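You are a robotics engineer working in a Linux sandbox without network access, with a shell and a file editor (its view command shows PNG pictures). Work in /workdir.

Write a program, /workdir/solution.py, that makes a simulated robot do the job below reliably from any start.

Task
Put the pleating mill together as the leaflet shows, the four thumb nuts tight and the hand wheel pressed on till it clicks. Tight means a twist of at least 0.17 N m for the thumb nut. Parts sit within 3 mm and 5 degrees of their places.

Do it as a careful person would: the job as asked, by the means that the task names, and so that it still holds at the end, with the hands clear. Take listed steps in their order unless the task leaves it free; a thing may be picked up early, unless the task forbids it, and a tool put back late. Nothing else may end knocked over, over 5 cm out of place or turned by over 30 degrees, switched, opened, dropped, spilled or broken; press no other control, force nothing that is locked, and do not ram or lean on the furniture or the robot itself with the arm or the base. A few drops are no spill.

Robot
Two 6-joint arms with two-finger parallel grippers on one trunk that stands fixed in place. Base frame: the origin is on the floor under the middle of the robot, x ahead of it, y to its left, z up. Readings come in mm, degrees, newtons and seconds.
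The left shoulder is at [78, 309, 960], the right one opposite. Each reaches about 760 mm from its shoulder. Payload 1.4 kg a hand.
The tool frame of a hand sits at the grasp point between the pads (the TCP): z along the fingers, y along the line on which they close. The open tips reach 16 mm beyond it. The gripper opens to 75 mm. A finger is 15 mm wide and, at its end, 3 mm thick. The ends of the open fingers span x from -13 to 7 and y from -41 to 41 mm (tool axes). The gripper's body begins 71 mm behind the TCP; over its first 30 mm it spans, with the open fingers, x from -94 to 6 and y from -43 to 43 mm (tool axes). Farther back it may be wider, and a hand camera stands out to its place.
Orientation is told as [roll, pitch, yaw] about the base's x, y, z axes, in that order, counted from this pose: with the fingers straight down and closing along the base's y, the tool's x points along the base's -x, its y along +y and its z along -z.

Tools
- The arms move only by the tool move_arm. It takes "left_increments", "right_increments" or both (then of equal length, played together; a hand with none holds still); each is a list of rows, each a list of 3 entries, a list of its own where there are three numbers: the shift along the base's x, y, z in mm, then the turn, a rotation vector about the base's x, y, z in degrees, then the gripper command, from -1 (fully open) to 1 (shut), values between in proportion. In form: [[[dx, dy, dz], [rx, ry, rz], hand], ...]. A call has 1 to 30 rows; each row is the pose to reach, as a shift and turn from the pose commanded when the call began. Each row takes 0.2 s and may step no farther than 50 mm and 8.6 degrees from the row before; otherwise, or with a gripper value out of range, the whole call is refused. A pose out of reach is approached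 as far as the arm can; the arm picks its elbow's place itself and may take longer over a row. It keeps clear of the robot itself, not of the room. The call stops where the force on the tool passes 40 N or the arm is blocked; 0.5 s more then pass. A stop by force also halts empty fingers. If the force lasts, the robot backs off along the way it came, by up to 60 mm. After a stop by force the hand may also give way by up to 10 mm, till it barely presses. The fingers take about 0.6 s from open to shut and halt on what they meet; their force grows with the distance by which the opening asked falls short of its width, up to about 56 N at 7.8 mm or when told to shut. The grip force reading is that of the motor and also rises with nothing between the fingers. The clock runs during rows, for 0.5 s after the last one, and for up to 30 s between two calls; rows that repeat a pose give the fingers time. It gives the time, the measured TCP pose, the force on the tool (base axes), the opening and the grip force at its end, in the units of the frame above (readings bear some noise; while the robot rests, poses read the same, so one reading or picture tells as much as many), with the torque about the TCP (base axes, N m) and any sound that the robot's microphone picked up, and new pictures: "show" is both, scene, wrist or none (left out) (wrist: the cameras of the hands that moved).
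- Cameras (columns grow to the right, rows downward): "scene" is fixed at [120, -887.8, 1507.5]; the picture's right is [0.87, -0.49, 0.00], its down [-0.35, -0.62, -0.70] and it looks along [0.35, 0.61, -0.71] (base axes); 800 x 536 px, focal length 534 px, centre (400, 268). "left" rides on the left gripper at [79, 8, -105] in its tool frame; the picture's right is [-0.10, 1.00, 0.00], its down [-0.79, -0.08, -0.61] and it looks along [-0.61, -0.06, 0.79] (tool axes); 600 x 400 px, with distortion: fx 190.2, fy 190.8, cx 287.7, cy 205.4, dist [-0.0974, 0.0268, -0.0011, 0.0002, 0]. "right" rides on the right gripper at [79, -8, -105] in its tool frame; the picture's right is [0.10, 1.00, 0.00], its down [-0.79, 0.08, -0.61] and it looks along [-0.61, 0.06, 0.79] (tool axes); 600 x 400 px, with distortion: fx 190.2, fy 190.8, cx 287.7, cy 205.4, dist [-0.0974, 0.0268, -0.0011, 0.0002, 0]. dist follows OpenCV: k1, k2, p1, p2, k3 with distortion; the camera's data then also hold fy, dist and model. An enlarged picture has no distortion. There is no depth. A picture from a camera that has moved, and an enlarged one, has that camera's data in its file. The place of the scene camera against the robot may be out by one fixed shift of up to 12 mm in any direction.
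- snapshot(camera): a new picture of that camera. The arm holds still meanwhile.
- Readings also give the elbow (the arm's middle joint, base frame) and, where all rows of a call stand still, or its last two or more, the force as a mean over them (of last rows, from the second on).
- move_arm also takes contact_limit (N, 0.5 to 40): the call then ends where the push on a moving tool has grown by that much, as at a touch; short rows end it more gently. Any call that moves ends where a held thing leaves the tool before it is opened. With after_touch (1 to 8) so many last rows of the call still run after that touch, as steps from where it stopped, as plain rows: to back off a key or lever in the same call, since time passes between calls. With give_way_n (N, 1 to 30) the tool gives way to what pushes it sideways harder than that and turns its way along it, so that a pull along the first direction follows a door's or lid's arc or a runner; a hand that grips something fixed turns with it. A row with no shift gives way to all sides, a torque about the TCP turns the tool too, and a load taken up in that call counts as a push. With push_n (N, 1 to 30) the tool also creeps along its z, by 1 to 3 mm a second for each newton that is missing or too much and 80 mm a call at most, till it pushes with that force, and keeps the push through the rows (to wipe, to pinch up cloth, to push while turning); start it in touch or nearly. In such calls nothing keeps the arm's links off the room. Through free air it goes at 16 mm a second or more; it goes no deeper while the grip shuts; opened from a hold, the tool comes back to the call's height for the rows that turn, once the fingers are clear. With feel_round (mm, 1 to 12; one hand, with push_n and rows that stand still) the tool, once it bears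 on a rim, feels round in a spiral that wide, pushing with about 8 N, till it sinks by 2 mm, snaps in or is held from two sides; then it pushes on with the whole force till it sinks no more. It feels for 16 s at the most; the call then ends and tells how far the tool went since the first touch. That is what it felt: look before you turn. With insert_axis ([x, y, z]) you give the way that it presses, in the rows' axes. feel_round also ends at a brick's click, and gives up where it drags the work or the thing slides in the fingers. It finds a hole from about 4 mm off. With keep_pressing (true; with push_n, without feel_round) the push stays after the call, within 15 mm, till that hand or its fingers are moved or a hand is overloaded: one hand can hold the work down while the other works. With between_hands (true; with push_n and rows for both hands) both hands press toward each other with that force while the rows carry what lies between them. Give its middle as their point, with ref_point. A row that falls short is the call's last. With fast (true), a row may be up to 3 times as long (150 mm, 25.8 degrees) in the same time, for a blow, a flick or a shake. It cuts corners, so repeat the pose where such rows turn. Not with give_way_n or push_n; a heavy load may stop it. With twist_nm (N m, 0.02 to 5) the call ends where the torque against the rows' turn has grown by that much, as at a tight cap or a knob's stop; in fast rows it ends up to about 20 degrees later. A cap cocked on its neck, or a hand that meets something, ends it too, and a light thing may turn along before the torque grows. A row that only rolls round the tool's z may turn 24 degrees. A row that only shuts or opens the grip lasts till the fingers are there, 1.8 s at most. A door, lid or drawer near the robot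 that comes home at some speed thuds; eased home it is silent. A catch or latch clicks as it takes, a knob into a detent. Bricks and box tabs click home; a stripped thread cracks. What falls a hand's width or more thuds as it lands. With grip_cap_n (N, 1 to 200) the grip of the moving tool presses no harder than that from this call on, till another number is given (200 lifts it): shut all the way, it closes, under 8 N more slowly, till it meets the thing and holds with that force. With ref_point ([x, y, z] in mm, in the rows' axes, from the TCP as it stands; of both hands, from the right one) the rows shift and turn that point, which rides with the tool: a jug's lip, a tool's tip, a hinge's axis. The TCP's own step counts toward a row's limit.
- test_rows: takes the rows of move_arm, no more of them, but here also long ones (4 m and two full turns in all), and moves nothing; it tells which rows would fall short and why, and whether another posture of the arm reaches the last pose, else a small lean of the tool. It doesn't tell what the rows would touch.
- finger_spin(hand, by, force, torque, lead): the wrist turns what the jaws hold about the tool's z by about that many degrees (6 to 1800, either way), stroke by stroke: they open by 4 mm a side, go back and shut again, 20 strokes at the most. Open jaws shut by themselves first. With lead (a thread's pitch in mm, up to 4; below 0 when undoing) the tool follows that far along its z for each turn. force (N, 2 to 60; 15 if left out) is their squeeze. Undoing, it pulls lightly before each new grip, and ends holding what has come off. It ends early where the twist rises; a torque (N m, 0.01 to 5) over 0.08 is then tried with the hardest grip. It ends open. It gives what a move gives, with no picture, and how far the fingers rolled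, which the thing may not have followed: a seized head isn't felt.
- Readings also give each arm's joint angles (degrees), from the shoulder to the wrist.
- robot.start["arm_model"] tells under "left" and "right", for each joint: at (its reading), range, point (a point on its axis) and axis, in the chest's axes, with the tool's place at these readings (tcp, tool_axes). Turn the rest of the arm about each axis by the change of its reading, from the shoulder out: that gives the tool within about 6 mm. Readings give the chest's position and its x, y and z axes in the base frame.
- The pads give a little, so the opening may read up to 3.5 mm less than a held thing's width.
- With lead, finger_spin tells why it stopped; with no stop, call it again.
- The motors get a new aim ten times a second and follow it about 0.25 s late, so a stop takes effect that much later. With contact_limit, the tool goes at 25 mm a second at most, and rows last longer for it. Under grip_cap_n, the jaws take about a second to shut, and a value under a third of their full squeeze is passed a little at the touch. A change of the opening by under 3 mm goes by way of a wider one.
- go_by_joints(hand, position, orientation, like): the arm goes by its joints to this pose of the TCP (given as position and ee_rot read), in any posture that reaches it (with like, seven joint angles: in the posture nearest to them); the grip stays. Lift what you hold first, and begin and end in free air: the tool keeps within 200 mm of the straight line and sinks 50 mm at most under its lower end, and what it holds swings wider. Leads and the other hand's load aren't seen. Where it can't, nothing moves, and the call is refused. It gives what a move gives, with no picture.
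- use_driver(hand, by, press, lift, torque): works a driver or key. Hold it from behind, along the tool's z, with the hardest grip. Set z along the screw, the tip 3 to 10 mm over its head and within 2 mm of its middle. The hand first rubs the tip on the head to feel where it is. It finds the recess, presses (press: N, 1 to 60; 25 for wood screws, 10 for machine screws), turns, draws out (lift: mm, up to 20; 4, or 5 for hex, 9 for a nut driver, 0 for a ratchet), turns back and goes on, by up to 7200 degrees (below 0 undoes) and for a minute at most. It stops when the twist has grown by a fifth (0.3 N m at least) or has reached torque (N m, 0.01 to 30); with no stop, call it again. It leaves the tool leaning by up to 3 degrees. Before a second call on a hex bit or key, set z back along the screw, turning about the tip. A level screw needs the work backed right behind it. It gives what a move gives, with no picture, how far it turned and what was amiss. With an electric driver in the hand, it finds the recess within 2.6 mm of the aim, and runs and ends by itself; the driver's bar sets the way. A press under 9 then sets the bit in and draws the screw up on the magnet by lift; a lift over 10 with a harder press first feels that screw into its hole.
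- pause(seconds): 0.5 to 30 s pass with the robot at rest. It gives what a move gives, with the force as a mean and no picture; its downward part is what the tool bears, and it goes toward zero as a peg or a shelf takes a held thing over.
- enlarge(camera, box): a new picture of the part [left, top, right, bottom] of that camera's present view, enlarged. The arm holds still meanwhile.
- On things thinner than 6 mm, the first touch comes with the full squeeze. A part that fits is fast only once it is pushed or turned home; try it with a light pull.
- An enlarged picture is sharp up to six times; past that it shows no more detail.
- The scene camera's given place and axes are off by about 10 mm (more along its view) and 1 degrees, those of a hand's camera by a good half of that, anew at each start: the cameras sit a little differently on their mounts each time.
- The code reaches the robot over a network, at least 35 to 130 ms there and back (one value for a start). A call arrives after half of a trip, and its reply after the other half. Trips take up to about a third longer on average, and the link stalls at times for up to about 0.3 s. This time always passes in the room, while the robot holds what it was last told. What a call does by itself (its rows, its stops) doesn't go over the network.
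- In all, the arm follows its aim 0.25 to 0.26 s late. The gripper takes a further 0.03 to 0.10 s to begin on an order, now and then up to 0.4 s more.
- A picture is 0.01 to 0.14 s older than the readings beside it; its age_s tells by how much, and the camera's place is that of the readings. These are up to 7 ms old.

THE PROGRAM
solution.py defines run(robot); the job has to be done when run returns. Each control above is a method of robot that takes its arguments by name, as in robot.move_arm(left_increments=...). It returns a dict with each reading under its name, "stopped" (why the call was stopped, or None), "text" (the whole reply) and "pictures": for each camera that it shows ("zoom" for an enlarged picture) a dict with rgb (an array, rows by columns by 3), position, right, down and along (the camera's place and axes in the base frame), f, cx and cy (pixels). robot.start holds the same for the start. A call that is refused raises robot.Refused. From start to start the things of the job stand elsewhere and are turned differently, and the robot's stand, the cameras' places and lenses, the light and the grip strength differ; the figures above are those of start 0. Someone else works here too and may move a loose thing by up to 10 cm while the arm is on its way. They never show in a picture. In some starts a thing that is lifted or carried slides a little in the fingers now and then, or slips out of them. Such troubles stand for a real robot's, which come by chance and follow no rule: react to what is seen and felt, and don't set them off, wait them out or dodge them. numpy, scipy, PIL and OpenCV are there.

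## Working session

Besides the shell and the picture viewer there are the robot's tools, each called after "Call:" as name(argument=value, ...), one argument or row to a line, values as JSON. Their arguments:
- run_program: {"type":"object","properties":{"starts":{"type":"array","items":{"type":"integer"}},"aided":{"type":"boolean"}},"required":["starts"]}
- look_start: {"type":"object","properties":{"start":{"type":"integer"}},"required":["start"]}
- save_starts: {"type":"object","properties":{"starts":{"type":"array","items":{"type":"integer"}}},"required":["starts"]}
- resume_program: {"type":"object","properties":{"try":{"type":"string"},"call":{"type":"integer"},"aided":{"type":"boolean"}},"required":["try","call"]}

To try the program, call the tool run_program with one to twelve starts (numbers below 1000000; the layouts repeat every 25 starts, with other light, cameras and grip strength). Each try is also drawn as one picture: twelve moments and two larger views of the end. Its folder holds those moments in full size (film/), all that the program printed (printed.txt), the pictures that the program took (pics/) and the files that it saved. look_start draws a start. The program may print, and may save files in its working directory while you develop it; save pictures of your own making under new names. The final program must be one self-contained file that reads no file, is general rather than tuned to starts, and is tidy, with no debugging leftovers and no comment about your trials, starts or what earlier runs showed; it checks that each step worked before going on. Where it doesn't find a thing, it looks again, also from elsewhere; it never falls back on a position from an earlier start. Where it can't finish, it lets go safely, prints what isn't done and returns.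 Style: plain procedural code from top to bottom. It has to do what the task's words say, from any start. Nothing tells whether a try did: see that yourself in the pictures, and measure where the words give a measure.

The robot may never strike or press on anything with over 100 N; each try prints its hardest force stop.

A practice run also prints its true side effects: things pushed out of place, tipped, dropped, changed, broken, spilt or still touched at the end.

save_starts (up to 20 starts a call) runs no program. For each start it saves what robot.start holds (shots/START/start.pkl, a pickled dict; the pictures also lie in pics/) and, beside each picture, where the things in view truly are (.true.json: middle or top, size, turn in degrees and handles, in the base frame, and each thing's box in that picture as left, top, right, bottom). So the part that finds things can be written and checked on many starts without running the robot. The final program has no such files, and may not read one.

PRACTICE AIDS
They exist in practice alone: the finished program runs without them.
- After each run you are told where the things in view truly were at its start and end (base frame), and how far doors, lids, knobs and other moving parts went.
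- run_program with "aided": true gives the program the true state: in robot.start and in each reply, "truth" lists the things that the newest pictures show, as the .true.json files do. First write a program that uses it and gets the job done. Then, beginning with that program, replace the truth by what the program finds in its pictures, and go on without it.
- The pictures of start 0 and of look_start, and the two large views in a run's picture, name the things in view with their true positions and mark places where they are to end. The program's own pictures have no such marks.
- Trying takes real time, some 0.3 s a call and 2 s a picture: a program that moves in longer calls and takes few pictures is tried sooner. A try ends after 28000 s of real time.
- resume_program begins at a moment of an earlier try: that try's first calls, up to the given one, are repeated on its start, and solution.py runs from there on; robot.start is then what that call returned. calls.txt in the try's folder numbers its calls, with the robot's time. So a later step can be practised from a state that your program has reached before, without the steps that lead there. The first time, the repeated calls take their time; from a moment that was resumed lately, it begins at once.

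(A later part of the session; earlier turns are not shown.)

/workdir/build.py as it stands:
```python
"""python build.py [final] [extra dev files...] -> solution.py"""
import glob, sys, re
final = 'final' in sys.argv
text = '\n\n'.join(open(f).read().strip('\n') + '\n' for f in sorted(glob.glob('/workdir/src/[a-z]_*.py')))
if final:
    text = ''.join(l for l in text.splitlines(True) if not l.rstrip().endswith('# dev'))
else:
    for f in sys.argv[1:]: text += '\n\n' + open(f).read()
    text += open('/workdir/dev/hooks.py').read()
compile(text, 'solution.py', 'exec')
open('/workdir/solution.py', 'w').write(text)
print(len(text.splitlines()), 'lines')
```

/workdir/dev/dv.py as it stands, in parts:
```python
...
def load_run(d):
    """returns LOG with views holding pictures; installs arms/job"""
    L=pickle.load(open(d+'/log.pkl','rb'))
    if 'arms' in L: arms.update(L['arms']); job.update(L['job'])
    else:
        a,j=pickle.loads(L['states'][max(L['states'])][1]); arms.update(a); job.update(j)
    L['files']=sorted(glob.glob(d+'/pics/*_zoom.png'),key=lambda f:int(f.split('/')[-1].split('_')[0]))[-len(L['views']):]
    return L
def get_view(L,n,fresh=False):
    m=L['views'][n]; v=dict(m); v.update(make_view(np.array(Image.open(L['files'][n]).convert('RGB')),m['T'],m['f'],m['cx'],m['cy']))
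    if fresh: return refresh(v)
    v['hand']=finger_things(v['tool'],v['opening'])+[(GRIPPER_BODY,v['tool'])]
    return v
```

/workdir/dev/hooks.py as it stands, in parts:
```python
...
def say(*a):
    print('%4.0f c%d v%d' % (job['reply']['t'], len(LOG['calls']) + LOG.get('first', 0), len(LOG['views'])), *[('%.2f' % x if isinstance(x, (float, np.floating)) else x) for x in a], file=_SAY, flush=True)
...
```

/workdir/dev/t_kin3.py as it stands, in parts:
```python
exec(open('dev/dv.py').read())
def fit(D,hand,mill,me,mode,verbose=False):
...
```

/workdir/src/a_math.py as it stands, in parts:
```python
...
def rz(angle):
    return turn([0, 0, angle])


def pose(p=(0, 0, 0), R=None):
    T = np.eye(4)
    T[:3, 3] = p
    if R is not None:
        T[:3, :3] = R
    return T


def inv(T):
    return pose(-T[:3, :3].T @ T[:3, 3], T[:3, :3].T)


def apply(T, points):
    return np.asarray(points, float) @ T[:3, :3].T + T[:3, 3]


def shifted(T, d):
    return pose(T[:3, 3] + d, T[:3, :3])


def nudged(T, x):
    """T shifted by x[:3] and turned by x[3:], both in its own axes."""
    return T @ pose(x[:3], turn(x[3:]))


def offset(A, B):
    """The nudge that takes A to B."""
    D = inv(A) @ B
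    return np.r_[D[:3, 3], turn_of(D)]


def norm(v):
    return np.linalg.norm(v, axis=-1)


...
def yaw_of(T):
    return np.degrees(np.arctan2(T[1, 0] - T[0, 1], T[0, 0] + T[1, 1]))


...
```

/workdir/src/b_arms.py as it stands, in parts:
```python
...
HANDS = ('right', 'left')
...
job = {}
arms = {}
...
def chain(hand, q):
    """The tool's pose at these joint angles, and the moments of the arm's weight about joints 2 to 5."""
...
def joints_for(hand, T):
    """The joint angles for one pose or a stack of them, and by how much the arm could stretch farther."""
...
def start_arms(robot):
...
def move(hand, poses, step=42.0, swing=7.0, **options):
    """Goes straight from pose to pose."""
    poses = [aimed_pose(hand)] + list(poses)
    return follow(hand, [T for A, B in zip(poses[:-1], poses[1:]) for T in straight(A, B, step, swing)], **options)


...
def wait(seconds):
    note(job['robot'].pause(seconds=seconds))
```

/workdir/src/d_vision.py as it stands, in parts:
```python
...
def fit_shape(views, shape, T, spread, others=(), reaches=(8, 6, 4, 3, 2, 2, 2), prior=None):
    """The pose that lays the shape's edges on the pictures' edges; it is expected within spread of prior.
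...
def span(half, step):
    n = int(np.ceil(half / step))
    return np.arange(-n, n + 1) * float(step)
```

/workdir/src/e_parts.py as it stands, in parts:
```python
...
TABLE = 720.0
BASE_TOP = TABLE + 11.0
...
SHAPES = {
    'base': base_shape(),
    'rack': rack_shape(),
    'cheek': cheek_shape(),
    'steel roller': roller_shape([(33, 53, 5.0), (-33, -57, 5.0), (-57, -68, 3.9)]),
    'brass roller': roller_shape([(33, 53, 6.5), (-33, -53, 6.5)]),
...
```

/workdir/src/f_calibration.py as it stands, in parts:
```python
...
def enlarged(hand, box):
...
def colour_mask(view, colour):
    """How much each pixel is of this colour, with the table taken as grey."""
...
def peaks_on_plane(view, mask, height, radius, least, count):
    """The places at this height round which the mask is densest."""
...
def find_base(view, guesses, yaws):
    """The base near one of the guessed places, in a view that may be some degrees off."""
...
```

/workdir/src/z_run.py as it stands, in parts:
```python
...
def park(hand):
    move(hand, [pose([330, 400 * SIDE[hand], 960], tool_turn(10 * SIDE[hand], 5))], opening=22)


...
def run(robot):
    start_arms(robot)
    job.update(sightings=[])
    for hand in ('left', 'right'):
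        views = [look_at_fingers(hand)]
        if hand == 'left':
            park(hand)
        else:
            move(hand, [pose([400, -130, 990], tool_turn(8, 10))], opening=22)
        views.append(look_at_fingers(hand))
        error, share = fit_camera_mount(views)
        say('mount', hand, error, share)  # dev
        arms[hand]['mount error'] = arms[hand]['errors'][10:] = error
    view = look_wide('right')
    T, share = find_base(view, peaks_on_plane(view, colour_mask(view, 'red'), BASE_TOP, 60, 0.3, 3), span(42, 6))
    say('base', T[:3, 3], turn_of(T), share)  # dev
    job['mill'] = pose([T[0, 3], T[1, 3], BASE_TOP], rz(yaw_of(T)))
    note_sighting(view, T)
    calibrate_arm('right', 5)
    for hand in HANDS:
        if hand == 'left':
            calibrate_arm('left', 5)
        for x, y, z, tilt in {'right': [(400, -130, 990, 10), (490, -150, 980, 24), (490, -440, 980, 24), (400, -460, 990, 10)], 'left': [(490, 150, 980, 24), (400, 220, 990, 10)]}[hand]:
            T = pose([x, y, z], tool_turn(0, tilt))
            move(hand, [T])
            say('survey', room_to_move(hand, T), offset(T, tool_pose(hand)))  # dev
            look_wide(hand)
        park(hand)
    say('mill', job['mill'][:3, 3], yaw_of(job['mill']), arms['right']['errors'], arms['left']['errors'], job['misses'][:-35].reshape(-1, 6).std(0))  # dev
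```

View /workdir/pics/m.png

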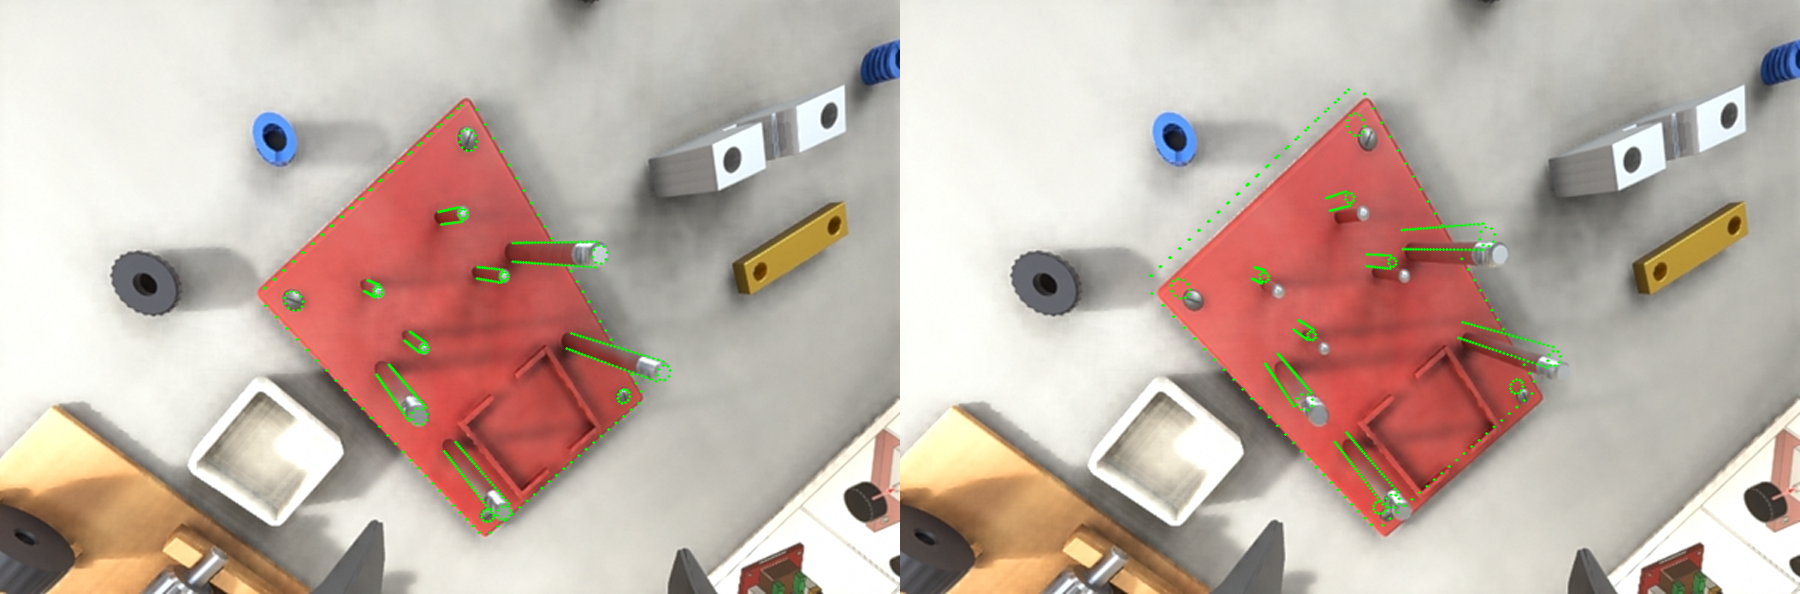

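```bash
cd /workdir && cat > dev/x_settle.py <<'E'
def run(robot):
    start_arms(robot)
    hand = 'right'
    park('left')
    A = chain(hand, np.array([21.56, 20.05, 90.69, 40.97, 90.7, 1.3]))[0]; B = chain(hand, np.array([4.23, 51.61, 41.71, 71.9, 70.12, 44.22]))[0]
    for step, swing in ((42, 7), (20, 3.5)):
        for T in (A, B):
            move(hand, [T], step=step, swing=swing)
            say('moved', arms[hand]['read'], job['reply']['right_force'])
            for k in range(9 if T is B else 4):
                v = enlarged(hand, [140, 20, 440, 220]); say(v['joints'], job['last']['pictures']['zoom']['age_s'])
                time.sleep(0.2)
E
python build.py dev/x_settle.py
```

```text
1007 lines
```

Call:
run_program(
  starts=[36],
  aided=true,
)

```text
start 36: the program ran to its end; ended at 26 s after 31 calls; force stops 0; side effects: none; picture: runs/013_start36/film.png
truly, at the start (base frame, mm): steel roller middle [542.0, -357.0, 743.0], turned 7.0 degrees; brass roller middle [599.0, -347.0, 745.0], turned 2.0 degrees; slotted cheek middle [560.0, 31.0, 749.0], turned -16.0 degrees; pressure bar middle [631.0, 53.0, 726.0], turned -10.0 degrees; side guide middle [618.0, 213.0, 728.0], turned -138.0 degrees; slotted cheek middle [710.0, 178.0, 749.0], turned 22.0 degrees; pressure bar middle [439.0, 147.0, 726.0], turned 62.0 degrees; side guide middle [422.0, 50.0, 728.0], turned 109.0 degrees; feed block middle [486.0, 269.0, 738.0], turned 30.0 degrees; catch tray middle [523.0, -244.0, 731.0], turned 96.0 degrees; top plate middle [541.0, -576.0, 732.0], turned -10.0 degrees; die spring middle [392.0, 88.0, 730.0], turned -100.0 degrees; die spring middle [514.0, 132.0, 730.0], turned -119.0 degrees; die spring middle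 [584.0, 134.0, 730.0], turned -165.0 degrees; die spring middle [437.0, -145.0, 730.0], turned -46.0 degrees; hand wheel middle [479.0, -351.0, 747.0], turned 113.0 degrees
truly, at the end (base frame, mm): steel roller middle [542.0, -357.0, 743.0], turned 7.0 degrees; brass roller middle [599.0, -347.0, 745.0], turned 2.0 degrees; slotted cheek middle [560.0, 31.0, 749.0], turned -16.0 degrees; pressure bar middle [631.0, 53.0, 726.0], turned -10.0 degrees; side guide middle [618.0, 213.0, 728.0], turned -138.0 degrees; slotted cheek middle [710.0, 178.0, 749.0], turned 22.0 degrees; pressure bar middle [439.0, 147.0, 726.0], turned 62.0 degrees; side guide middle [422.0, 50.0, 728.0], turned 109.0 degrees; feed block middle [486.0, 269.0, 738.0], turned 30.0 degrees; catch tray middle [523.0, -244.0, 731.0], turned 96.0 degrees; top plate middle [541.0, -576.0, 732.0], turned -10.0 degrees; die spring middle [392.0, 88.0, 730.0], turned -100.0 degrees; die spring middle [514.0, 132.0, 730.0], turned -119.0 degrees; die spring middle [584.0, 134.0, 730.0], turned -165.0 degrees; die spring middle [437.0, -145.0, 730.0], turned -46.0 degrees; hand wheel middle [479.0, -351.0, 747.0], turned 113.0 degrees
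wall 61 cpu 2 views 26
```

```bash
cd /workdir && cat > /tmp/a.py <<'E'
exec(open('dev/dv.py').read())
L=load_run('runs/013_start36'); L0=load_run('runs/012_start36')
ts=[l.split()[1] for l in open('runs/013_start36/calls.txt') if 'enlarge' in l]
for n in range(len(L['views'])):
    v=get_view(L,n,True); T,s=find_base(v,[job['mill'][:3,3]],yaw_of(job['mill'])+span(3,3))
    print(ts[n],v['joints'],'%.2f'%s,offset(job['mill'],T))
E
python /tmp/a.py; grep moved runs/013_start36/say.txt; head -5 runs/013_start36/say.txt
```

```text
5.3 [21.65 19.89 90.89 40.82 90.88  1.45] 0.65 [-0.1  -0.41 -0.93 -0.15  0.06  0.03]
5.7 [21.63 19.88 90.89 40.84 90.87  1.44] 0.66 [-0.08 -0.49 -0.84 -0.14  0.06  0.04]
5.9 [21.63 19.88 90.9  40.82 90.87  1.45] 0.65 [-0.09 -0.51 -0.92 -0.14  0.07  0.02]
6.2 [21.63 19.88 90.9  40.82 90.87  1.45] 0.66 [-0.11 -0.48 -0.88 -0.14  0.06  0.02]
10.0 [ 4.25 51.69 42.68 71.46 70.1  44.01] 0.59 [24.    1.26 14.57  0.2  -3.   -0.29]
10.3 [ 4.21 51.77 43.23 71.6  70.08 43.96] 0.58 [14.79  0.39  7.86  0.08 -1.54 -0.31]
10.6 [ 4.23 51.74 42.8  71.54 70.11 43.96] 0.57 [ 6.78 -0.06  1.52 -0.02 -0.1  -0.26]
10.9 [ 4.23 51.75 42.76 71.53 70.11 43.96] 0.58 [ 6.62 -0.02  1.3  -0.01 -0.04 -0.26]
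11.2 [ 4.23 51.74 42.77 71.52 70.1  43.96] 0.58 [ 6.45 -0.08  1.43 -0.03 -0.01 -0.28]
11.5 [ 4.23 51.74 42.75 71.53 70.1  43.97] 0.59 [ 6.26 -0.14  1.69 -0.05  0.11 -0.26]
11.8 [ 4.23 51.74 42.75 71.53 70.11 43.97] 0.58 [ 6.26 -0.14  1.68 -0.06  0.06 -0.26]
12.1 [ 4.23 51.73 42.76 71.52 70.1  43.97] 0.57 [ 6.44 -0.06  1.51 -0.05 -0.   -0.26]
12.4 [ 4.23 51.77 42.69 71.55 70.11 43.97] 0.58 [ 6.53 -0.04  1.52 -0.03 -0.   -0.25]
17.6 [21.29 20.21 89.39 41.82 90.08  1.3 ] 0.66 [-0.45  1.67 -0.42 -0.2   0.01  0.22]
17.9 [21.29 20.21 89.38 41.83 90.08  1.3 ] 0.66 [-0.47  1.67 -0.43 -0.21  0.02  0.22]
18.2 [21.29 20.21 89.38 41.83 90.08  1.3 ] 0.67 [-0.46  1.67 -0.45 -0.19  0.01  0.23]
18.5 [21.29 20.21 89.38 41.83 90.08  1.3 ] 0.67 [-0.45  1.67 -0.44 -0.21  0.01  0.21]
23.7 [ 4.22 51.38 42.65 71.49 70.14 43.91] 0.58 [10.04  0.32  3.61  0.06 -0.59 -0.23]
24.0 [ 4.24 51.18 43.27 71.32 70.17 43.95] 0.60 [ 6.    0.07  1.18 -0.01 -0.01 -0.25]
24.3 [ 4.24 51.18 43.25 71.34 70.16 43.95] 0.60 [ 6.01  0.09  1.22 -0.01 -0.03 -0.25]
24.7 [ 4.24 51.17 43.26 71.33 70.17 43.95] 0.60 [ 6.02  0.09  1.21  0.   -0.03 -0.25]
25.0 [ 4.24 51.16 43.27 71.32 70.16 43.95] 0.59 [ 6.05  0.12  1.11  0.01 -0.04 -0.24]
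25.3 [ 4.24 51.16 43.28 71.31 70.16 43.95] 0.59 [ 6.03  0.12  1.08 -0.   -0.01 -0.25]
25.6 [ 4.23 51.19 43.21 71.33 70.16 43.96] 0.60 [ 6.1   0.14  1.06  0.    0.01 -0.26]
25.9 [ 4.23 51.2  43.18 71.36 70.16 43.96] 0.60 [ 6.05  0.14  1.26  0.   -0.   -0.26]
26.2 [ 4.23 51.19 43.19 71.35 70.16 43.96] 0.60 [ 6.07  0.14  1.16 -0.01 -0.   -0.27]
   5 c2 v0 moved [21.59 19.95 91.   40.67 90.86  1.4 ] [0.4, -0.4, 1.1]
  10 c7 v4 moved [ 4.24 51.71 43.07 71.3  70.13 43.97] [-8.1, -0.3, -3.4]
  18 c17 v13 moved [21.22 20.22 89.51 41.67 90.03  1.16] [1.6, 0.5, 0.9]
  24 c22 v17 moved [ 4.21 51.32 42.88 71.24 70.15 43.95] [-11.7, 0.5, -3.7]
   5 c2 v0 moved [21.59 19.95 91.   40.67 90.86  1.4 ] [0.4, -0.4, 1.1]
   5 c3 v1 [21.65 19.89 90.89 40.82 90.88  1.45] 0.03
   5 c4 v2 [21.63 19.88 90.89 40.84 90.87  1.44] 0.02
   5 c5 v3 [21.63 19.88 90.9  40.82 90.87  1.45] 0.04
   5 c6 v4 [21.63 19.88 90.9  40.82 90.87  1.45] 0.02
```

```bash
cd /workdir && cat > dev/x_settle.py <<'E'
def run(robot):
    start_arms(robot)
    hand = 'right'
    park('left')
    a, b, c = np.array([21.56, 20.05, 90.69, 40.97, 90.7, 1.3]), np.array([4.23, 51.61, 41.71, 71.9, 70.12, 44.22]), np.array([36.57, 50.17, 43.87, 71.5, 110.54, -19.51])
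    A, B, C = (chain(hand, q)[0] for q in (a, b, c))
    poses = [A] + [shifted(B, [d, 0, 0]) for d in (-120, -90, -60, -40, -20, -10, 0, 6, 0, -10, -20, -40, -60, -90, 0)] + [shifted(B, [0, 0, -25]), B]
    poses += [chain(hand, b + (c - b) * k)[0] for k in (.2, .4, .6, .8, 1, .5, 0)] + [A, C, B, A, B]
    for T in poses:
        move(hand, [T]); wait(0.7)
        v = enlarged(hand, [120, 10, 460, 236]); say(v['joints'], job['reply']['right_force'])
E
python build.py dev/x_settle.py
```

```text
1006 lines
```

Call:
run_program(
  starts=[36],
  aided=true,
)

```text
start 36: the program ran to its end; ended at 104 s after 91 calls; force stops 0; side effects: none; picture: runs/014_start36/film.png
truly, at the start (base frame, mm): steel roller middle [542.0, -357.0, 743.0], turned 7.0 degrees; brass roller middle [599.0, -347.0, 745.0], turned 2.0 degrees; slotted cheek middle [560.0, 31.0, 749.0], turned -16.0 degrees; pressure bar middle [631.0, 53.0, 726.0], turned -10.0 degrees; side guide middle [618.0, 213.0, 728.0], turned -138.0 degrees; slotted cheek middle [710.0, 178.0, 749.0], turned 22.0 degrees; pressure bar middle [439.0, 147.0, 726.0], turned 62.0 degrees; side guide middle [422.0, 50.0, 728.0], turned 109.0 degrees; feed block middle [486.0, 269.0, 738.0], turned 30.0 degrees; catch tray middle [523.0, -244.0, 731.0], turned 96.0 degrees; top plate middle [541.0, -576.0, 732.0], turned -10.0 degrees; die spring middle [392.0, 88.0, 730.0], turned -100.0 degrees; die spring middle [514.0, 132.0, 730.0], turned -119.0 degrees; die spring middle [584.0, 134.0, 730.0], turned -165.0 degrees; die spring middle [437.0, -145.0, 730.0], turned -46.0 degrees; hand wheel middle [479.0, -351.0, 747.0], turned 113.0 degrees
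truly, at the end (base frame, mm): steel roller middle [542.0, -357.0, 743.0], turned 7.0 degrees; brass roller middle [599.0, -347.0, 745.0], turned 2.0 degrees; slotted cheek middle [560.0, 31.0, 749.0], turned -16.0 degrees; pressure bar middle [631.0, 53.0, 726.0], turned -10.0 degrees; side guide middle [618.0, 213.0, 728.0], turned -138.0 degrees; slotted cheek middle [710.0, 178.0, 749.0], turned 22.0 degrees; pressure bar middle [439.0, 147.0, 726.0], turned 62.0 degrees; side guide middle [422.0, 50.0, 728.0], turned 109.0 degrees; feed block middle [486.0, 269.0, 738.0], turned 30.0 degrees; catch tray middle [523.0, -244.0, 731.0], turned 96.0 degrees; top plate middle [541.0, -576.0, 732.0], turned -10.0 degrees; die spring middle [392.0, 88.0, 730.0], turned -100.0 degrees; die spring middle [514.0, 132.0, 730.0], turned -119.0 degrees; die spring middle [584.0, 134.0, 730.0], turned -165.0 degrees; die spring middle [437.0, -145.0, 730.0], turned -46.0 degrees; hand wheel middle [479.0, -351.0, 747.0], turned 113.0 degrees
wall 142 cpu 2 views 30
```

```bash
cd /workdir && sed -i 's/013_start36/014_start36/g' /tmp/a.py && python /tmp/a.py
```

```text
6.7 [21.57 20.09 90.7  40.87 90.62  1.2 ] 0.67 [-0.03 -0.48 -0.64 -0.11  0.12 -0.02]
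11.5 [ 5.51 19.1  94.03 52.08 70.46 45.55] 0.64 [-0.68  0.16  0.39 -0.06 -0.01 -0.26]
14.2 [ 5.23 25.87 84.03 54.96 70.44 45.22] 0.63 [-0.29 -0.03 -0.01 -0.02 -0.07 -0.22]
16.8 [ 4.91 32.47 74.37 58.03 70.42 44.86] 0.62 [-0.53  0.52 -0.73  0.04  0.01 -0.17]
19.4 [ 4.42 37.97 65.49 61.6  69.87 44.52] 0.62 [ 0.34 -0.1  -0.36  0.02  0.01 -0.26]
21.9 [ 4.39 43.75 55.7  65.45 70.25 44.37] 0.60 [ 1.37  0.35 -0.22 -0.04  0.06 -0.21]
24.6 [ 4.37 47.36 49.26 68.41 70.16 44.38] 0.59 [ 3.13  0.62  0.17 -0.02  0.05 -0.18]
27.1 [ 4.29 52.11 41.11 72.1  70.15 44.22] 0.60 [ 6.98  0.46  1.58 -0.01  0.08 -0.22]
29.3 [ 4.15 54.9  35.32 70.03 70.11 44.1 ] 0.59 [ 9.35  0.48  4.07  0.02  0.63 -0.19]
31.9 [ 4.34 51.44 41.93 73.48 70.04 44.45] 0.58 [ 3.57  1.58  2.02  0.04  0.49 -0.15]
34.5 [ 4.29 47.96 48.22 72.61 70.35 44.2 ] 0.60 [ 3.79  0.8   0.79 -0.03  0.02 -0.21]
37.1 [ 4.4  44.22 55.43 65.76 69.87 44.36] 0.60 [ 1.78  1.5   0.38  0.01 -0.05 -0.11]
39.7 [ 4.5  37.85 65.59 61.71 70.33 44.4 ] 0.60 [-0.06  1.75  0.19  0.02  0.02 -0.03]
42.3 [ 4.89 32.73 73.99 58.23 70.27 45.27] 0.63 [-0.68  2.    0.06 -0.06 -0.03 -0.02]
44.9 [ 5.01 25.77 84.26 54.91 70.27 44.99] 0.61 [-0.86  2.19  0.57 -0.02 -0.07  0.02]
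48.3 [ 4.3  50.11 43.91 70.59 70.18 44.23] 0.58 [ 5.33 -0.05  0.74 -0.    0.17 -0.19]
50.9 [ 4.23 51.78 47.92 65.98 70.18 44.12] 0.59 [ 4.78  0.07 -0.17  0.01 -0.04 -0.2 ]
53.6 [ 4.2  51.04 42.44 71.46 70.03 44.48] 0.58 [ 6.38  0.27  1.19  0.01  0.08 -0.22]
57.0 [10.68 51.68 42.15 71.98 77.99 31.38] 0.59 [ 5.26  3.03  0.89 -0.02  0.04  0.07]
60.4 [17.13 50.79 42.93 71.45 86.27 18.81] 0.60 [ 3.77  2.95  0.35 -0.1  -0.03  0.1 ]
63.8 [23.82 51.05 41.86 72.4  94.58  5.72] 0.62 [ 3.05  2.38 -0.68 -0.22  0.04  0.13]
67.4 [ 30.11  50.15  44.19  70.97 102.52  -6.74] 0.61 [ 1.45  1.85 -1.17 -0.3   0.04  0.11]
70.8 [ 36.45  50.3   44.2   71.45 110.28 -19.69] 0.60 [ 0.69  1.48 -0.94 -0.29  0.02  0.11]
75.2 [20.56 50.3  43.08 71.49 90.81 12.44] 0.62 [ 3.37  0.69 -0.75 -0.11  0.03 -0.18]
79.7 [ 4.22 51.71 41.75 72.03 70.09 44.41] 0.58 [ 7.14  0.08  1.43 -0.02  0.07 -0.29]
84.5 [21.47 20.26 90.32 41.04 90.48  1.4 ] 0.65 [-0.65  1.62 -0.46 -0.16  0.06  0.22]
88.5 [ 36.64  49.95  44.73  71.22 110.55 -19.49] 0.61 [ 0.14  1.45 -1.41 -0.29  0.06  0.13]
94.3 [ 4.38 52.96 40.24 72.03 70.47 44.15] 0.59 [ 7.67  0.31  2.62 -0.01  0.15 -0.24]
99.2 [21.37 19.34 89.66 42.34 90.41  1.47] 0.65 [-0.65  1.74 -0.48 -0.11  0.04  0.31]
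103.9 [ 4.22 51.39 43.24 71.5  69.98 43.85] 0.59 [ 5.99 -0.02  0.85  0.01  0.07 -0.29]
```

```bash
cd /workdir && cat > /tmp/a.py <<'E'
exec(open('dev/dv.py').read())
for d in ['010_start1','012_start26','010_start4','012_start29','010_start7','012_start32','010_start10','012_start35','012_start36','012_start25','012_start28']:
    L=load_run('runs/'+d)
    print(d,job['mill'][:2,3],'%.1f'%yaw_of(job['mill']),arms['right']['errors'][:6],arms['left']['errors'][:6])
    for hand in HANDS:
        E=[]
        for n,m in enumerate(L['views']):
            if m['by']!=hand or abs(m['f']-380)>30 or n<6: continue
            v=get_view(L,n,True)
            P=peaks_on_plane(v,colour_mask(v,'blue'),730,15,.4,4)
            tr=[np.array(t['centre']) for t in m['truth'] if 'spring' in t['name']] if isinstance(m['truth'],list) else [np.array(t['centre']) for t in m['truth']['things'] if 'spring' in t['name']]
            for p in P:
                if tr:
                    e=min((p-t for t in tr),key=norm)
                    if norm(e)<40: E.append(e[:2])
        if E: print('     ',hand,len(E),np.mean(E,0),np.std(E,0))
E
python /tmp/a.py
```

```text
010_start1 [ 492.85 -187.01] -0.7 [-0.87 -0.41  1.55  3.46  0.1  -1.29] [ 0.58 -0.08  0.97  1.16 -0.16  0.14]
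      right 6 [ -8.33 -11.  ] [4.71 6.9 ]
      left 1 [-13.  -6.] [0. 0.]
012_start26 [ 491.13 -188.88] -1.0 [-1.22  0.16  0.87  3.24 -0.08 -1.35] [ 0.88 -0.06  0.82  1.19 -0.23  0.2 ]
010_start4 [496.78  12.  ] -1.4 [-0.67 -1.12  1.67  3.7   0.65 -1.98] [ 1.15  0.14  0.16  0.67 -0.52 -5.71]
      left 2 [-9.5 -9.5] [1.5 2.5]
012_start29 [498.53  14.38] -0.9 [-0.85  0.62 -0.52  3.66  0.26 -2.55] [ 0.69 -0.14  0.45  0.64 -0.55 -5.78]
      right 7 [-5.14 -5.  ] [2.23 2.67]
      left 2 [-7.5 -8.5] [1.5 1.5]
010_start7 [500.11 -73.96] 0.9 [ 0.91  0.09  0.38  0.24  0.1  -1.91] [-1.05  0.37  0.61  2.37  0.44  2.45]
      right 3 [-8.33  8.  ] [0.94 0.82]
      left 2 [-5.5  5. ] [1.5 2. ]
012_start32 [500.33 -74.3 ] 1.0 [ 0.7  -0.55  0.33  0.13  0.03 -1.95] [-1.    0.36  1.12  2.35  0.42  2.54]
      right 4 [-7.5  7.5] [0.87 0.5 ]
010_start10 [504.02 -93.09] -1.4 [-1.21  0.35  0.04  1.95  1.92  1.19] [ 0.89  0.88 -0.74 -1.11 -0.05  0.92]
      right 6 [  3.83 -12.  ] [1.21 1.91]
      left 1 [ -2. -11.] [0. 0.]
012_start35 [504.15 -92.89] -1.6 [-1.3   0.64 -0.08  1.96  1.89  1.31] [ 0.79  0.57 -0.04 -1.05 -0.21  0.75]
      right 2 [  4.  -15.5] [0.  1.5]
      left 1 [ -2. -11.] [0. 0.]
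012_start36 [ 537.67 -154.03] -3.3 [-3.21  0.31  0.4   6.77 -0.51  2.49] [ 2.25 -1.16  1.26 -1.39 -1.58  0.48]
      right 1 [  4. -30.] [0. 0.]
      left 2 [-19. -17.] [0. 0.]
012_start25 [ 563.7  -168.06] 1.3 [ 1.72 -0.5  -0.43 -2.29  0.24 -3.79] [-1.91  1.73  0.26  1.87 -0.6  -4.4 ]
012_start28 [499.39 -73.95] 1.0 [ 1.15  0.07 -0.11  0.94  1.5  -0.91] [-0.51  0.92  1.02  2.97  1.87  0.16]
      left 2 [-7.5  6.5] [0.5 0.5]
```

```bash
cd /workdir && cat > dev/t_kin4.py <<'E'
exec(open('dev/dv.py').read())
import json
KIND={'die spring':'spring','side guide':'side guide','pressure bar':'pressure bar','feed block':'feed block','slotted cheek':'cheek'}
def truth_of(layout):
    T={}
    for c in ['scene','left','right']:
        for t in json.load(open(f'shots/{layout}/pics/000_{c}.true.json'))['things']: T[(t['name'],tuple(t['centre']))]=t
    return list(T.values())
def true_mill(L,layout):
    A,B=[],[]
    tr=truth_of(layout); S=np.array([t['centre'] for t in tr if 'spring' in t['name']])
    # springs only, from views in which the base is fitted as well
    for n,m in enumerate(L['views']):
        if n<4: continue
        v=get_view(L,n,True)
        T,s,c=fit_shape([v],SHAPES['base'],job['mill'],[10,10,10,2,2,2],reaches=(12,10,8,6,4,3,2,2))
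        if s<.5 or c<200: continue
        v['T']=inv(T)@v['T']; v['hand']=[]
        v['T']=pose([500,0,BASE_TOP])@v['T']
        for p in peaks_on_plane(v,colour_mask(v,'blue'),730,15,.4,4):
            Q,s,c=fit_shape([v],SHAPES['spring'],pose([p[0],p[1],TABLE]),[3,3,.01,.01,.01,.01],reaches=(4,3,2,2))
            p=Q[:2,3]-[500,0]
            if s<.45 or c<30: continue
            g=apply(job['mill'],[*p,0]); k=norm(S[:,:2]-g[:2]).argmin()
            if norm(S[k,:2]-g[:2])<45: A.append(p); B.append(S[k,:2])
    A,B=np.array(A),np.array(B)
    r=least_squares(lambda x:(A@rz(x[2])[:2,:2].T+x[:2]-B).ravel(),[500,0,0],loss='soft_l1')
    return r.x,len(A),r.fun.std()
if __name__=='__main__':
    out={}
    for d,l in [('010_start1',1),('010_start4',4),('010_start7',7),('010_start10',10),('012_start36',11),('012_start25',0),('012_start27',2),('012_start28',3),('012_start30',5),('012_start31',6),('012_start33',8)]:
        L=load_run('runs/'+d); x,n,sd=true_mill(L,l); print(d,x,n,'%.2f'%sd); out[l]=x
    pickle.dump(out,open('dev/true_mill.pkl','wb'))
E
python dev/t_kin4.py
```

```text
010_start1 [ 505.73 -179.51   -0.03] 16 0.72
010_start4 [506.2   20.31   0.04] 75 1.41
010_start7 [505.29 -79.22  -0.04] 41 0.76
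010_start10 [505.97 -79.44   0.11] 47 1.12
012_start36 [ 555.52 -129.3     0.14] 23 0.87
012_start25 [ 555.48 -179.91    0.02] 7 0.61
012_start27 [ 505.59 -180.4     0.03] 11 1.40
012_start28 [505.67 -80.23  -0.09] 28 0.57
012_start30 [ 505.39 -130.61    0.09] 31 0.72
012_start31 [504.7  -80.35  -0.1 ] 11 0.92
012_start33 [506.09 -79.99  -0.03] 33 0.68
```

```bash
cd /workdir && cat > dev/t_kin5.py <<'E'
exec(open('dev/dv.py').read())
MILL={1:(505.5,-180),4:(505.5,20),7:(505.5,-80),10:(505.5,-80),11:(555.5,-130),0:(555.5,-180),2:(505.5,-180),3:(505.5,-80),5:(505.5,-130),6:(505.5,-80),8:(505.5,-80)}
def data(d,l,hand):
    L=load_run('runs/'+d)
    D=[(s[1],s[2]) for s in job['sightings'] if s[0]==hand]+[(s[1],s[2]) for s in job.get('extra',[]) if s[0]==hand and s[3]>.45]
    if d=='012_start36' and hand=='right':
        L2=load_run('runs/014_start36'); load_run('runs/'+d)
        for n in range(len(L2['views'])):
            v=get_view(L2,n,True); T,s=find_base(v,[job['mill'][:3,3]],yaw_of(job['mill'])+span(3,3)); D.append((v['joints'],inv(v['T'])@T))
    job.pop('extra',None)
    M=pose([*MILL[l],BASE_TOP]); cam=nudged(np.eye(4),arms[hand]['mount error'])@arms[hand]['mount']
    return [(q,M@inv(seen)@inv(cam)) for q,seen in D]
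ALL={}
for d,l in [('010_start1',1),('010_start4',4),('010_start7',7),('010_start10',10),('012_start36',11),('012_start25',0),('012_start27',2),('012_start28',3),('012_start30',5),('012_start31',6),('012_start33',8)]:
    for hand in HANDS:
        ALL[d,hand]=D=data(d,l,hand)
        E=np.array([np.r_[T[:3,3]-chain(hand,q)[0][:3,3],joints_for(hand,T)[0]-q] for q,T in D])
        print(d,hand,len(D),'dp',np.median(E,0)[:3],E.std(0)[:3],'dq',np.median(E,0)[3:],E.std(0)[3:])
pickle.dump(ALL,open('dev/kin5.pkl','wb'))
for q,T in ALL['012_start36','right'][:16]: print(q,T[:3,3]-chain('right',q)[0][:3,3],joints_for('right',T)[0]-q)
E
python dev/t_kin5.py
```

```text
010_start1 right 32 dp [-0.31 -3.8  -2.62] [2.2  2.99 2.68] dq [-0.36  3.67 -5.08  5.39  0.   -1.58] [0.53 1.02 2.52 1.61 0.23 0.47]
010_start1 left 6 dp [ 1.5   7.47 -5.73] [1.51 2.06 1.22] dq [-0.74  1.07 -1.26  2.06 -0.37 -0.4 ] [0.26 0.82 1.73 1.   0.22 0.14]
010_start4 right 32 dp [ 2.26 -9.93 -5.6 ] [3.05 2.41 3.01] dq [-0.72  4.26 -6.44  6.1   0.42 -3.12] [0.36 2.18 4.4  2.49 0.24 0.32]
010_start4 left 13 dp [ 1.6   1.41 -2.45] [2.77 1.43 0.67] dq [ 0.02  1.34 -1.69  1.34 -0.38 -5.48] [0.22 0.8  1.56 0.85 0.13 0.16]
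010_start7 right 32 dp [ 0.28 -1.09 -0.95] [1.62 1.18 0.64] dq [ 0.03  0.66 -0.83  0.72  0.21 -1.73] [0.21 0.35 0.62 0.36 0.12 0.17]
010_start7 left 13 dp [ 2.42  8.89 -6.56] [1.66 2.22 1.95] dq [-0.99  3.03 -4.28  4.73  0.37  1.76] [0.32 2.25 4.64 2.48 0.31 0.22]
010_start10 right 32 dp [-0.36 -3.55 -3.32] [1.12 1.8  1.62] dq [ 0.36  2.2  -3.08  3.21  2.3   1.46] [0.23 0.63 1.41 0.82 0.12 0.22]
010_start10 left 13 dp [-2.02 -0.2  -1.65] [0.82 1.17 2.02] dq [ 0.23 -1.24  2.14 -1.97  0.34  1.59] [0.18 0.74 1.57 0.88 0.23 0.22]
012_start36 right 36 dp [-1.87 -1.75 -9.95] [4.16 7.22 3.26] dq [ -0.54  10.32 -16.52  13.95  -0.67   1.78] [0.93 3.71 8.05 4.48 0.45 0.8 ]
012_start36 left 5 dp [-2.75 -0.87  2.1 ] [0.51 0.51 2.35] dq [-0.12 -1.57  2.35 -2.07 -1.08  1.45] [0.06 0.58 1.13 0.64 0.17 0.18]
012_start25 right 6 dp [-1.88  2.7   3.16] [1.07 2.58 2.75] dq [ 0.86 -2.5   2.84 -2.98  0.33 -3.29] [0.49 0.58 1.66 1.25 0.24 0.57]
012_start25 left 5 dp [ 2.88  5.73 -9.38] [2.39 1.53 1.36] dq [-0.53  1.82 -1.64  2.23 -0.4  -4.5 ] [0.16 0.39 1.25 1.14 0.04 0.1 ]
012_start27 right 6 dp [ 0.18 -3.2  -2.44] [1.68 3.36 3.68] dq [-1.36  1.25 -1.    1.43 -1.9   1.64] [0.49 0.41 1.02 0.84 0.27 0.6 ]
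012_start27 left 5 dp [  9.4   16.35 -19.57] [5.69 3.   2.44] dq [-1.87  6.4  -9.08  9.62 -0.8  -4.37] [0.47 2.46 5.21 3.   0.38 0.34]
012_start28 right 6 dp [-0.72 -1.56 -1.53] [0.98 1.82 1.14] dq [ 0.54  0.74 -0.67  1.17  1.71 -0.63] [0.23 0.28 0.52 0.27 0.04 0.29]
012_start28 left 5 dp [  2.33  10.99 -10.75] [1.78 3.82 1.35] dq [-0.52  2.52 -3.09  4.23  1.59 -0.73] [0.46 0.56 1.41 1.   0.32 0.41]
012_start30 right 6 dp [-1.64 -1.61 -1.5 ] [1.39 0.89 2.43] dq [-0.78  0.47 -0.42  0.76 -2.2  -3.77] [0.1  0.2  0.44 0.32 0.17 0.18]
012_start30 left 5 dp [-0.22  5.99 -4.91] [0.87 1.99 2.11] dq [-0.55  0.4   0.14  0.84 -0.27  0.28] [0.15 0.37 1.   0.77 0.14 0.17]
012_start31 right 6 dp [ 0.27 -2.57 -3.64] [1.65 3.04 2.16] dq [-0.55  1.65 -1.8   2.38 -0.41  1.83] [0.55 0.42 0.99 0.73 0.27 0.48]
012_start31 left 5 dp [ 0.8  10.1  -7.35] [1.63 3.22 2.96] dq [-1.35  1.53 -1.31  2.81 -0.8   2.38] [0.33 0.42 1.06 0.88 0.25 0.3 ]
012_start33 right 6 dp [-3.2   2.75  1.21] [1.05 1.71 2.23] dq [-0.07 -1.68  1.96 -1.87 -1.89 -1.67] [0.42 0.44 0.98 0.85 0.39 0.52]
012_start33 left 5 dp [ 0.51  8.87 -5.73] [1.5  3.51 2.31] dq [-0.91  1.44 -1.57  2.96 -0.14  1.75] [0.34 0.52 1.23 0.93 0.23 0.24]
[26.   25.15 70.65 74.54 93.02 17.82] [  0.44 -11.92  -4.98] [-2.02  6.75 -8.53  9.07 -0.73  0.3 ]
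[21.57 20.03 90.72 40.96 90.7   1.31] [ -1.86  -9.79 -14.71] [-1.72  6.05 -6.97  8.51 -1.32  0.88]
[ 4.23 51.61 41.71 71.9  70.12 44.22] [ -6.54  -0.47 -10.65] [ -0.28  15.75 -27.95  20.04  -0.56   2.01]
[ 36.57  50.17  43.87  71.49 110.54 -19.51] [  2.19 -21.12  -9.57] [ -2.56   9.75 -16.51  13.4   -1.21  -0.14]
[ 42.07  11.43 122.99   7.49 117.56 -53.74] [  9.44 -20.09 -21.49] [-4.06  4.2  -3.43  5.11 -3.02 -1.15]
[  0.3   11.89 119.56   9.43  65.13  50.51] [  5.04   1.7  -17.92] [-0.16  6.61 -6.88  8.01 -0.78  2.34]
[21.57 20.09 90.7  40.87 90.62  1.2 ] [ -1.88 -10.08 -14.86] [-1.76  5.93 -6.77  8.32 -1.35  0.81]
[ 5.51 19.1  94.03 52.08 70.46 45.55] [ 1.5  -1.81 -7.13] [-0.68  6.83 -7.97  8.94 -0.73  1.52]
[ 5.23 25.87 84.03 54.96 70.44 45.22] [ 1.27 -1.09 -7.48] [-0.52  7.27 -9.39  9.95 -0.67  1.72]
[ 4.91 32.47 74.37 58.03 70.42 44.86] [ 1.12 -1.08 -7.48] [ -0.47   7.89 -11.16  11.05  -0.59   1.82]
[ 4.42 37.97 65.49 61.6  69.87 44.52] [ 0.41 -0.26 -8.25] [ -0.34   8.82 -13.2   12.18  -0.61   1.86]
[ 4.39 43.75 55.7  65.45 70.25 44.37] [-0.98 -0.8  -9.14] [ -0.4   10.26 -16.35  13.86  -0.66   1.87]
[ 4.37 47.36 49.26 68.41 70.16 44.38] [-2.74 -0.94 -9.74] [ -0.39  11.84 -19.72  15.67  -0.64   1.91]
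[ 4.29 52.11 41.11 72.1  70.15 44.22] [ -6.75  -0.67 -11.37] [ -0.31  15.51 -27.35  19.61  -0.62   1.93]
[ 4.15 54.9  35.32 70.03 70.11 44.1 ] [-10.95  -0.4  -16.49] [ -0.24  10.88 -17.88  14.26  -0.59   2.05]
[ 4.34 51.44 41.93 73.48 70.04 44.45] [ -4.82  -1.64 -11.02] [ -0.42  15.79 -27.83  19.4   -0.53   1.89]
```

```bash
cd /workdir && cat > dev/t_kin6.py <<'E'
exec(open('dev/dv.py').read())
ALL=pickle.load(open('dev/kin5.pkl','rb'))
rows=[]
for (d,hand),D in ALL.items():
    def model(q,x):
        e=x[:6]+np.r_[0,x[6:10],0]*chain(hand,q)[1]
        return shifted(chain(hand,q+e)[0],x[16:19])@nudged(np.eye(4),x[10:16])
    D=[(q,T) for q,T in D if min(joints_for(hand,T)[1],joints_for(hand,chain(hand,q)[0])[1])>18]
    if len(D)<4: continue
    sp=np.r_[1,1,1,4,4,4,.08,.1,.4,.4,.5,.25,.7,.12,.12,.15,40,40,40]
    def res(x):
        return np.r_[np.ravel([offset(T@pose([0,0,280]),model(q,x)@pose([0,0,280]))/[.5,.5,.5,.14,.14,.14] for q,T in D]),x/sp]
    r=least_squares(res,np.zeros(19),x_scale=sp,loss='soft_l1',f_scale=2.5); x=r.x
    e=r.fun[:-19].reshape(-1,6)*[.5,.5,.5,.14,.14,.14]
    nom=[]
    for q1 in (-28,0,):
        q=np.array([q1,8,95,77,90,q1]); nom.append(model(q,np.r_[x[:10],np.zeros(6),x[16:]])[:3,3]-chain(hand,q)[0][:3,3])
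    print(d[4:],hand[0],len(D),'rms %.2f %.2f'%(np.sqrt((e[:,:3]**2).mean()),np.sqrt((e[:,3:]**2).mean())),'e',x[:6],'sag',x[6:10],'c',x[16:].round(1),'nom',np.round(nom[1],1),'cam',x[10:13].round(1))
E
python dev/t_kin6.py
```

```text
start1 r 29 rms 0.46 0.08 e [-0.12 -1.09  0.72  3.56  0.02 -1.27] sag [ 0.07 -0.02  0.66  0.48] c [16.5  2.5 -2.7] nom [-1.1  0.9  1.1] cam [-0.1  0.1  0. ]
start4 r 19 rms 2.07 0.22 e [-0.23 -0.38  1.2   3.25  0.22 -2.67] sag [ 0.03 -0.06  0.15  0.26] c [14.7  3.6 -0.7] nom [-2.6 -0.1 -0.1] cam [0.5 0.1 0. ]
start4 l 12 rms 0.42 0.08 e [-0.51 -0.39  0.3   0.57 -0.54 -5.95] sag [ 0.05 -0.04  0.4   0.52] c [ 2.1 -5.4 -0.8] nom [-0.7 -0.1 -0.4] cam [ 1.1 -0.2  0.1]
start7 r 30 rms 0.62 0.11 e [-0.12 -0.93  0.83 -0.03  0.18 -1.95] sag [ 0.06 -0.03  0.43  0.06] c [3.1 2.8 0.1] nom [ 0.2  0.2 -0. ] cam [ 1.2  0.  -0. ]
start7 l 8 rms 0.49 0.09 e [-0.49 -0.11  0.83  2.24  0.3   2.15] sag [ 0.03 -0.03  0.27  0.46] c [10.3 -2.2 -0.2] nom [-1.8 -0.8 -0.9] cam [ 0.8 -0.1 -0.2]
start10 r 28 rms 0.64 0.11 e [ 0.11 -0.97  0.56  2.06  2.14  1.26] sag [ 0.07 -0.04  0.6  -0.07] c [ 7.9  4.5 -2.8] nom [-2.3 -0.3  0.1] cam [ 0.2  0.5 -0.2]
start10 l 8 rms 0.69 0.13 e [-1.25  0.26  0.07 -1.58 -0.39  0.3 ] sag [ 0.02 -0.02  0.17 -0.05] c [-10.5  -3.7   1.2] nom [-3.6  0.8 -1.5] cam [ 1.5 -0.8 -0.2]
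start36 r 14 rms 0.69 0.10 e [ 0.29 -0.99  0.98  7.06 -0.53  2.72] sag [ 0.08 -0.09  0.46  0.19] c [31.  -3.9 -6.4] nom [-0.6  0.9  1. ] cam [ 0.3 -0.   0.4]
start36 l 4 rms 0.44 0.09 e [-0.89 -0.53  0.47 -1.29 -1.59  0.64] sag [ 0.01  0.02 -0.    0.25] c [-7.3 -1.7 -0.3] nom [-4.3 -2.7 -1.1] cam [ 0.1  0.  -0. ]
start25 r 6 rms 0.32 0.10 e [ 0.22 -0.19 -0.25 -2.57  0.18 -3.98] sag [0.04 0.   0.35 0.12] c [-11.6   1.    1.9] nom [ 0.4 -1.5  0.9] cam [0.2 0.1 0.1]
start25 l 5 rms 0.87 0.17 e [-1.22 -0.19  0.58  2.42 -0.9  -4.93] sag [-0.01 -0.03 -0.26 -0.38] c [ 1.4 -7.5 -6.2] nom [-10.5  -1.   -4.7] cam [ 0.1 -0.4  0.2]
start27 r 6 rms 0.71 0.16 e [-0.86 -0.84  0.45  1.5  -1.92  2.22] sag [ 0.04 -0.02  0.45 -0.58] c [ 8.2 -3.1 -3. ] nom [ 0.3  0.3 -0.5] cam [0.9 0.2 0.2]
start28 r 6 rms 0.56 0.12 e [-0.22 -0.41  0.15  0.82  1.44 -1.3 ] sag [ 0.03  0.01  0.52 -0.15] c [ 2.2  5.1 -0.3] nom [-2.1 -1.1  0.6] cam [ 0.7  0.5 -0.1]
start28 l 5 rms 0.56 0.13 e [-0.35 -0.13  1.47  2.59  1.44 -0.56] sag [ 0.   -0.01  0.02 -0.07] c [11.6 -5.7  0.8] nom [-5.2  0.4 -1.3] cam [ 0.2 -0.4  0.2]
start30 r 6 rms 0.59 0.15 e [-0.85  0.14  0.23  0.31 -2.35 -3.73] sag [ 0.01 -0.02  0.24 -0.34] c [ 1.2 -0.6  0.9] nom [-0.4 -0.6 -0.3] cam [0.1 0.4 0.1]
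start30 l 5 rms 0.61 0.16 e [-0.92 -0.79  1.2   0.88 -0.54  0.11] sag [ 0.02  0.   -0.26 -0.22] c [ 2.  -3.8 -1.9] nom [-7.  -1.4 -2.8] cam [ 0.4 -0.4  0.2]
start31 r 6 rms 0.53 0.08 e [-0.64 -0.17  0.41  1.8  -0.49  1.79] sag [ 0.03 -0.03  0.22  0.51] c [ 7.8  1.9 -0.6] nom [-0.8  1.8 -0. ] cam [ 1.9  0.1 -0.4]
start31 l 5 rms 0.76 0.13 e [-0.85 -0.26  1.05  1.96 -0.57  2.84] sag [ 0.    0.04 -0.04 -0.15] c [ 9.4 -1.  -0.1] nom [-3.9 -1.2 -1.7] cam [ 0.3 -0.2  0.2]
start33 r 6 rms 0.44 0.12 e [-1.05 -0.01 -0.13 -1.97 -2.07 -2.67] sag [0.02 0.02 0.42 0.1 ] c [-9.8  2.   1. ] nom [-1.3  0.9 -0.8] cam [0.3 0.3 0. ]
start33 l 5 rms 0.45 0.11 e [-0.34 -0.46  0.87  2.06  0.11  2.32] sag [ 0.    0.04  0.08 -0.15] c [ 9.4 -0.8 -0.7] nom [-3.8 -0.8 -1. ] cam [ 0.4 -0.4  0.2]
```

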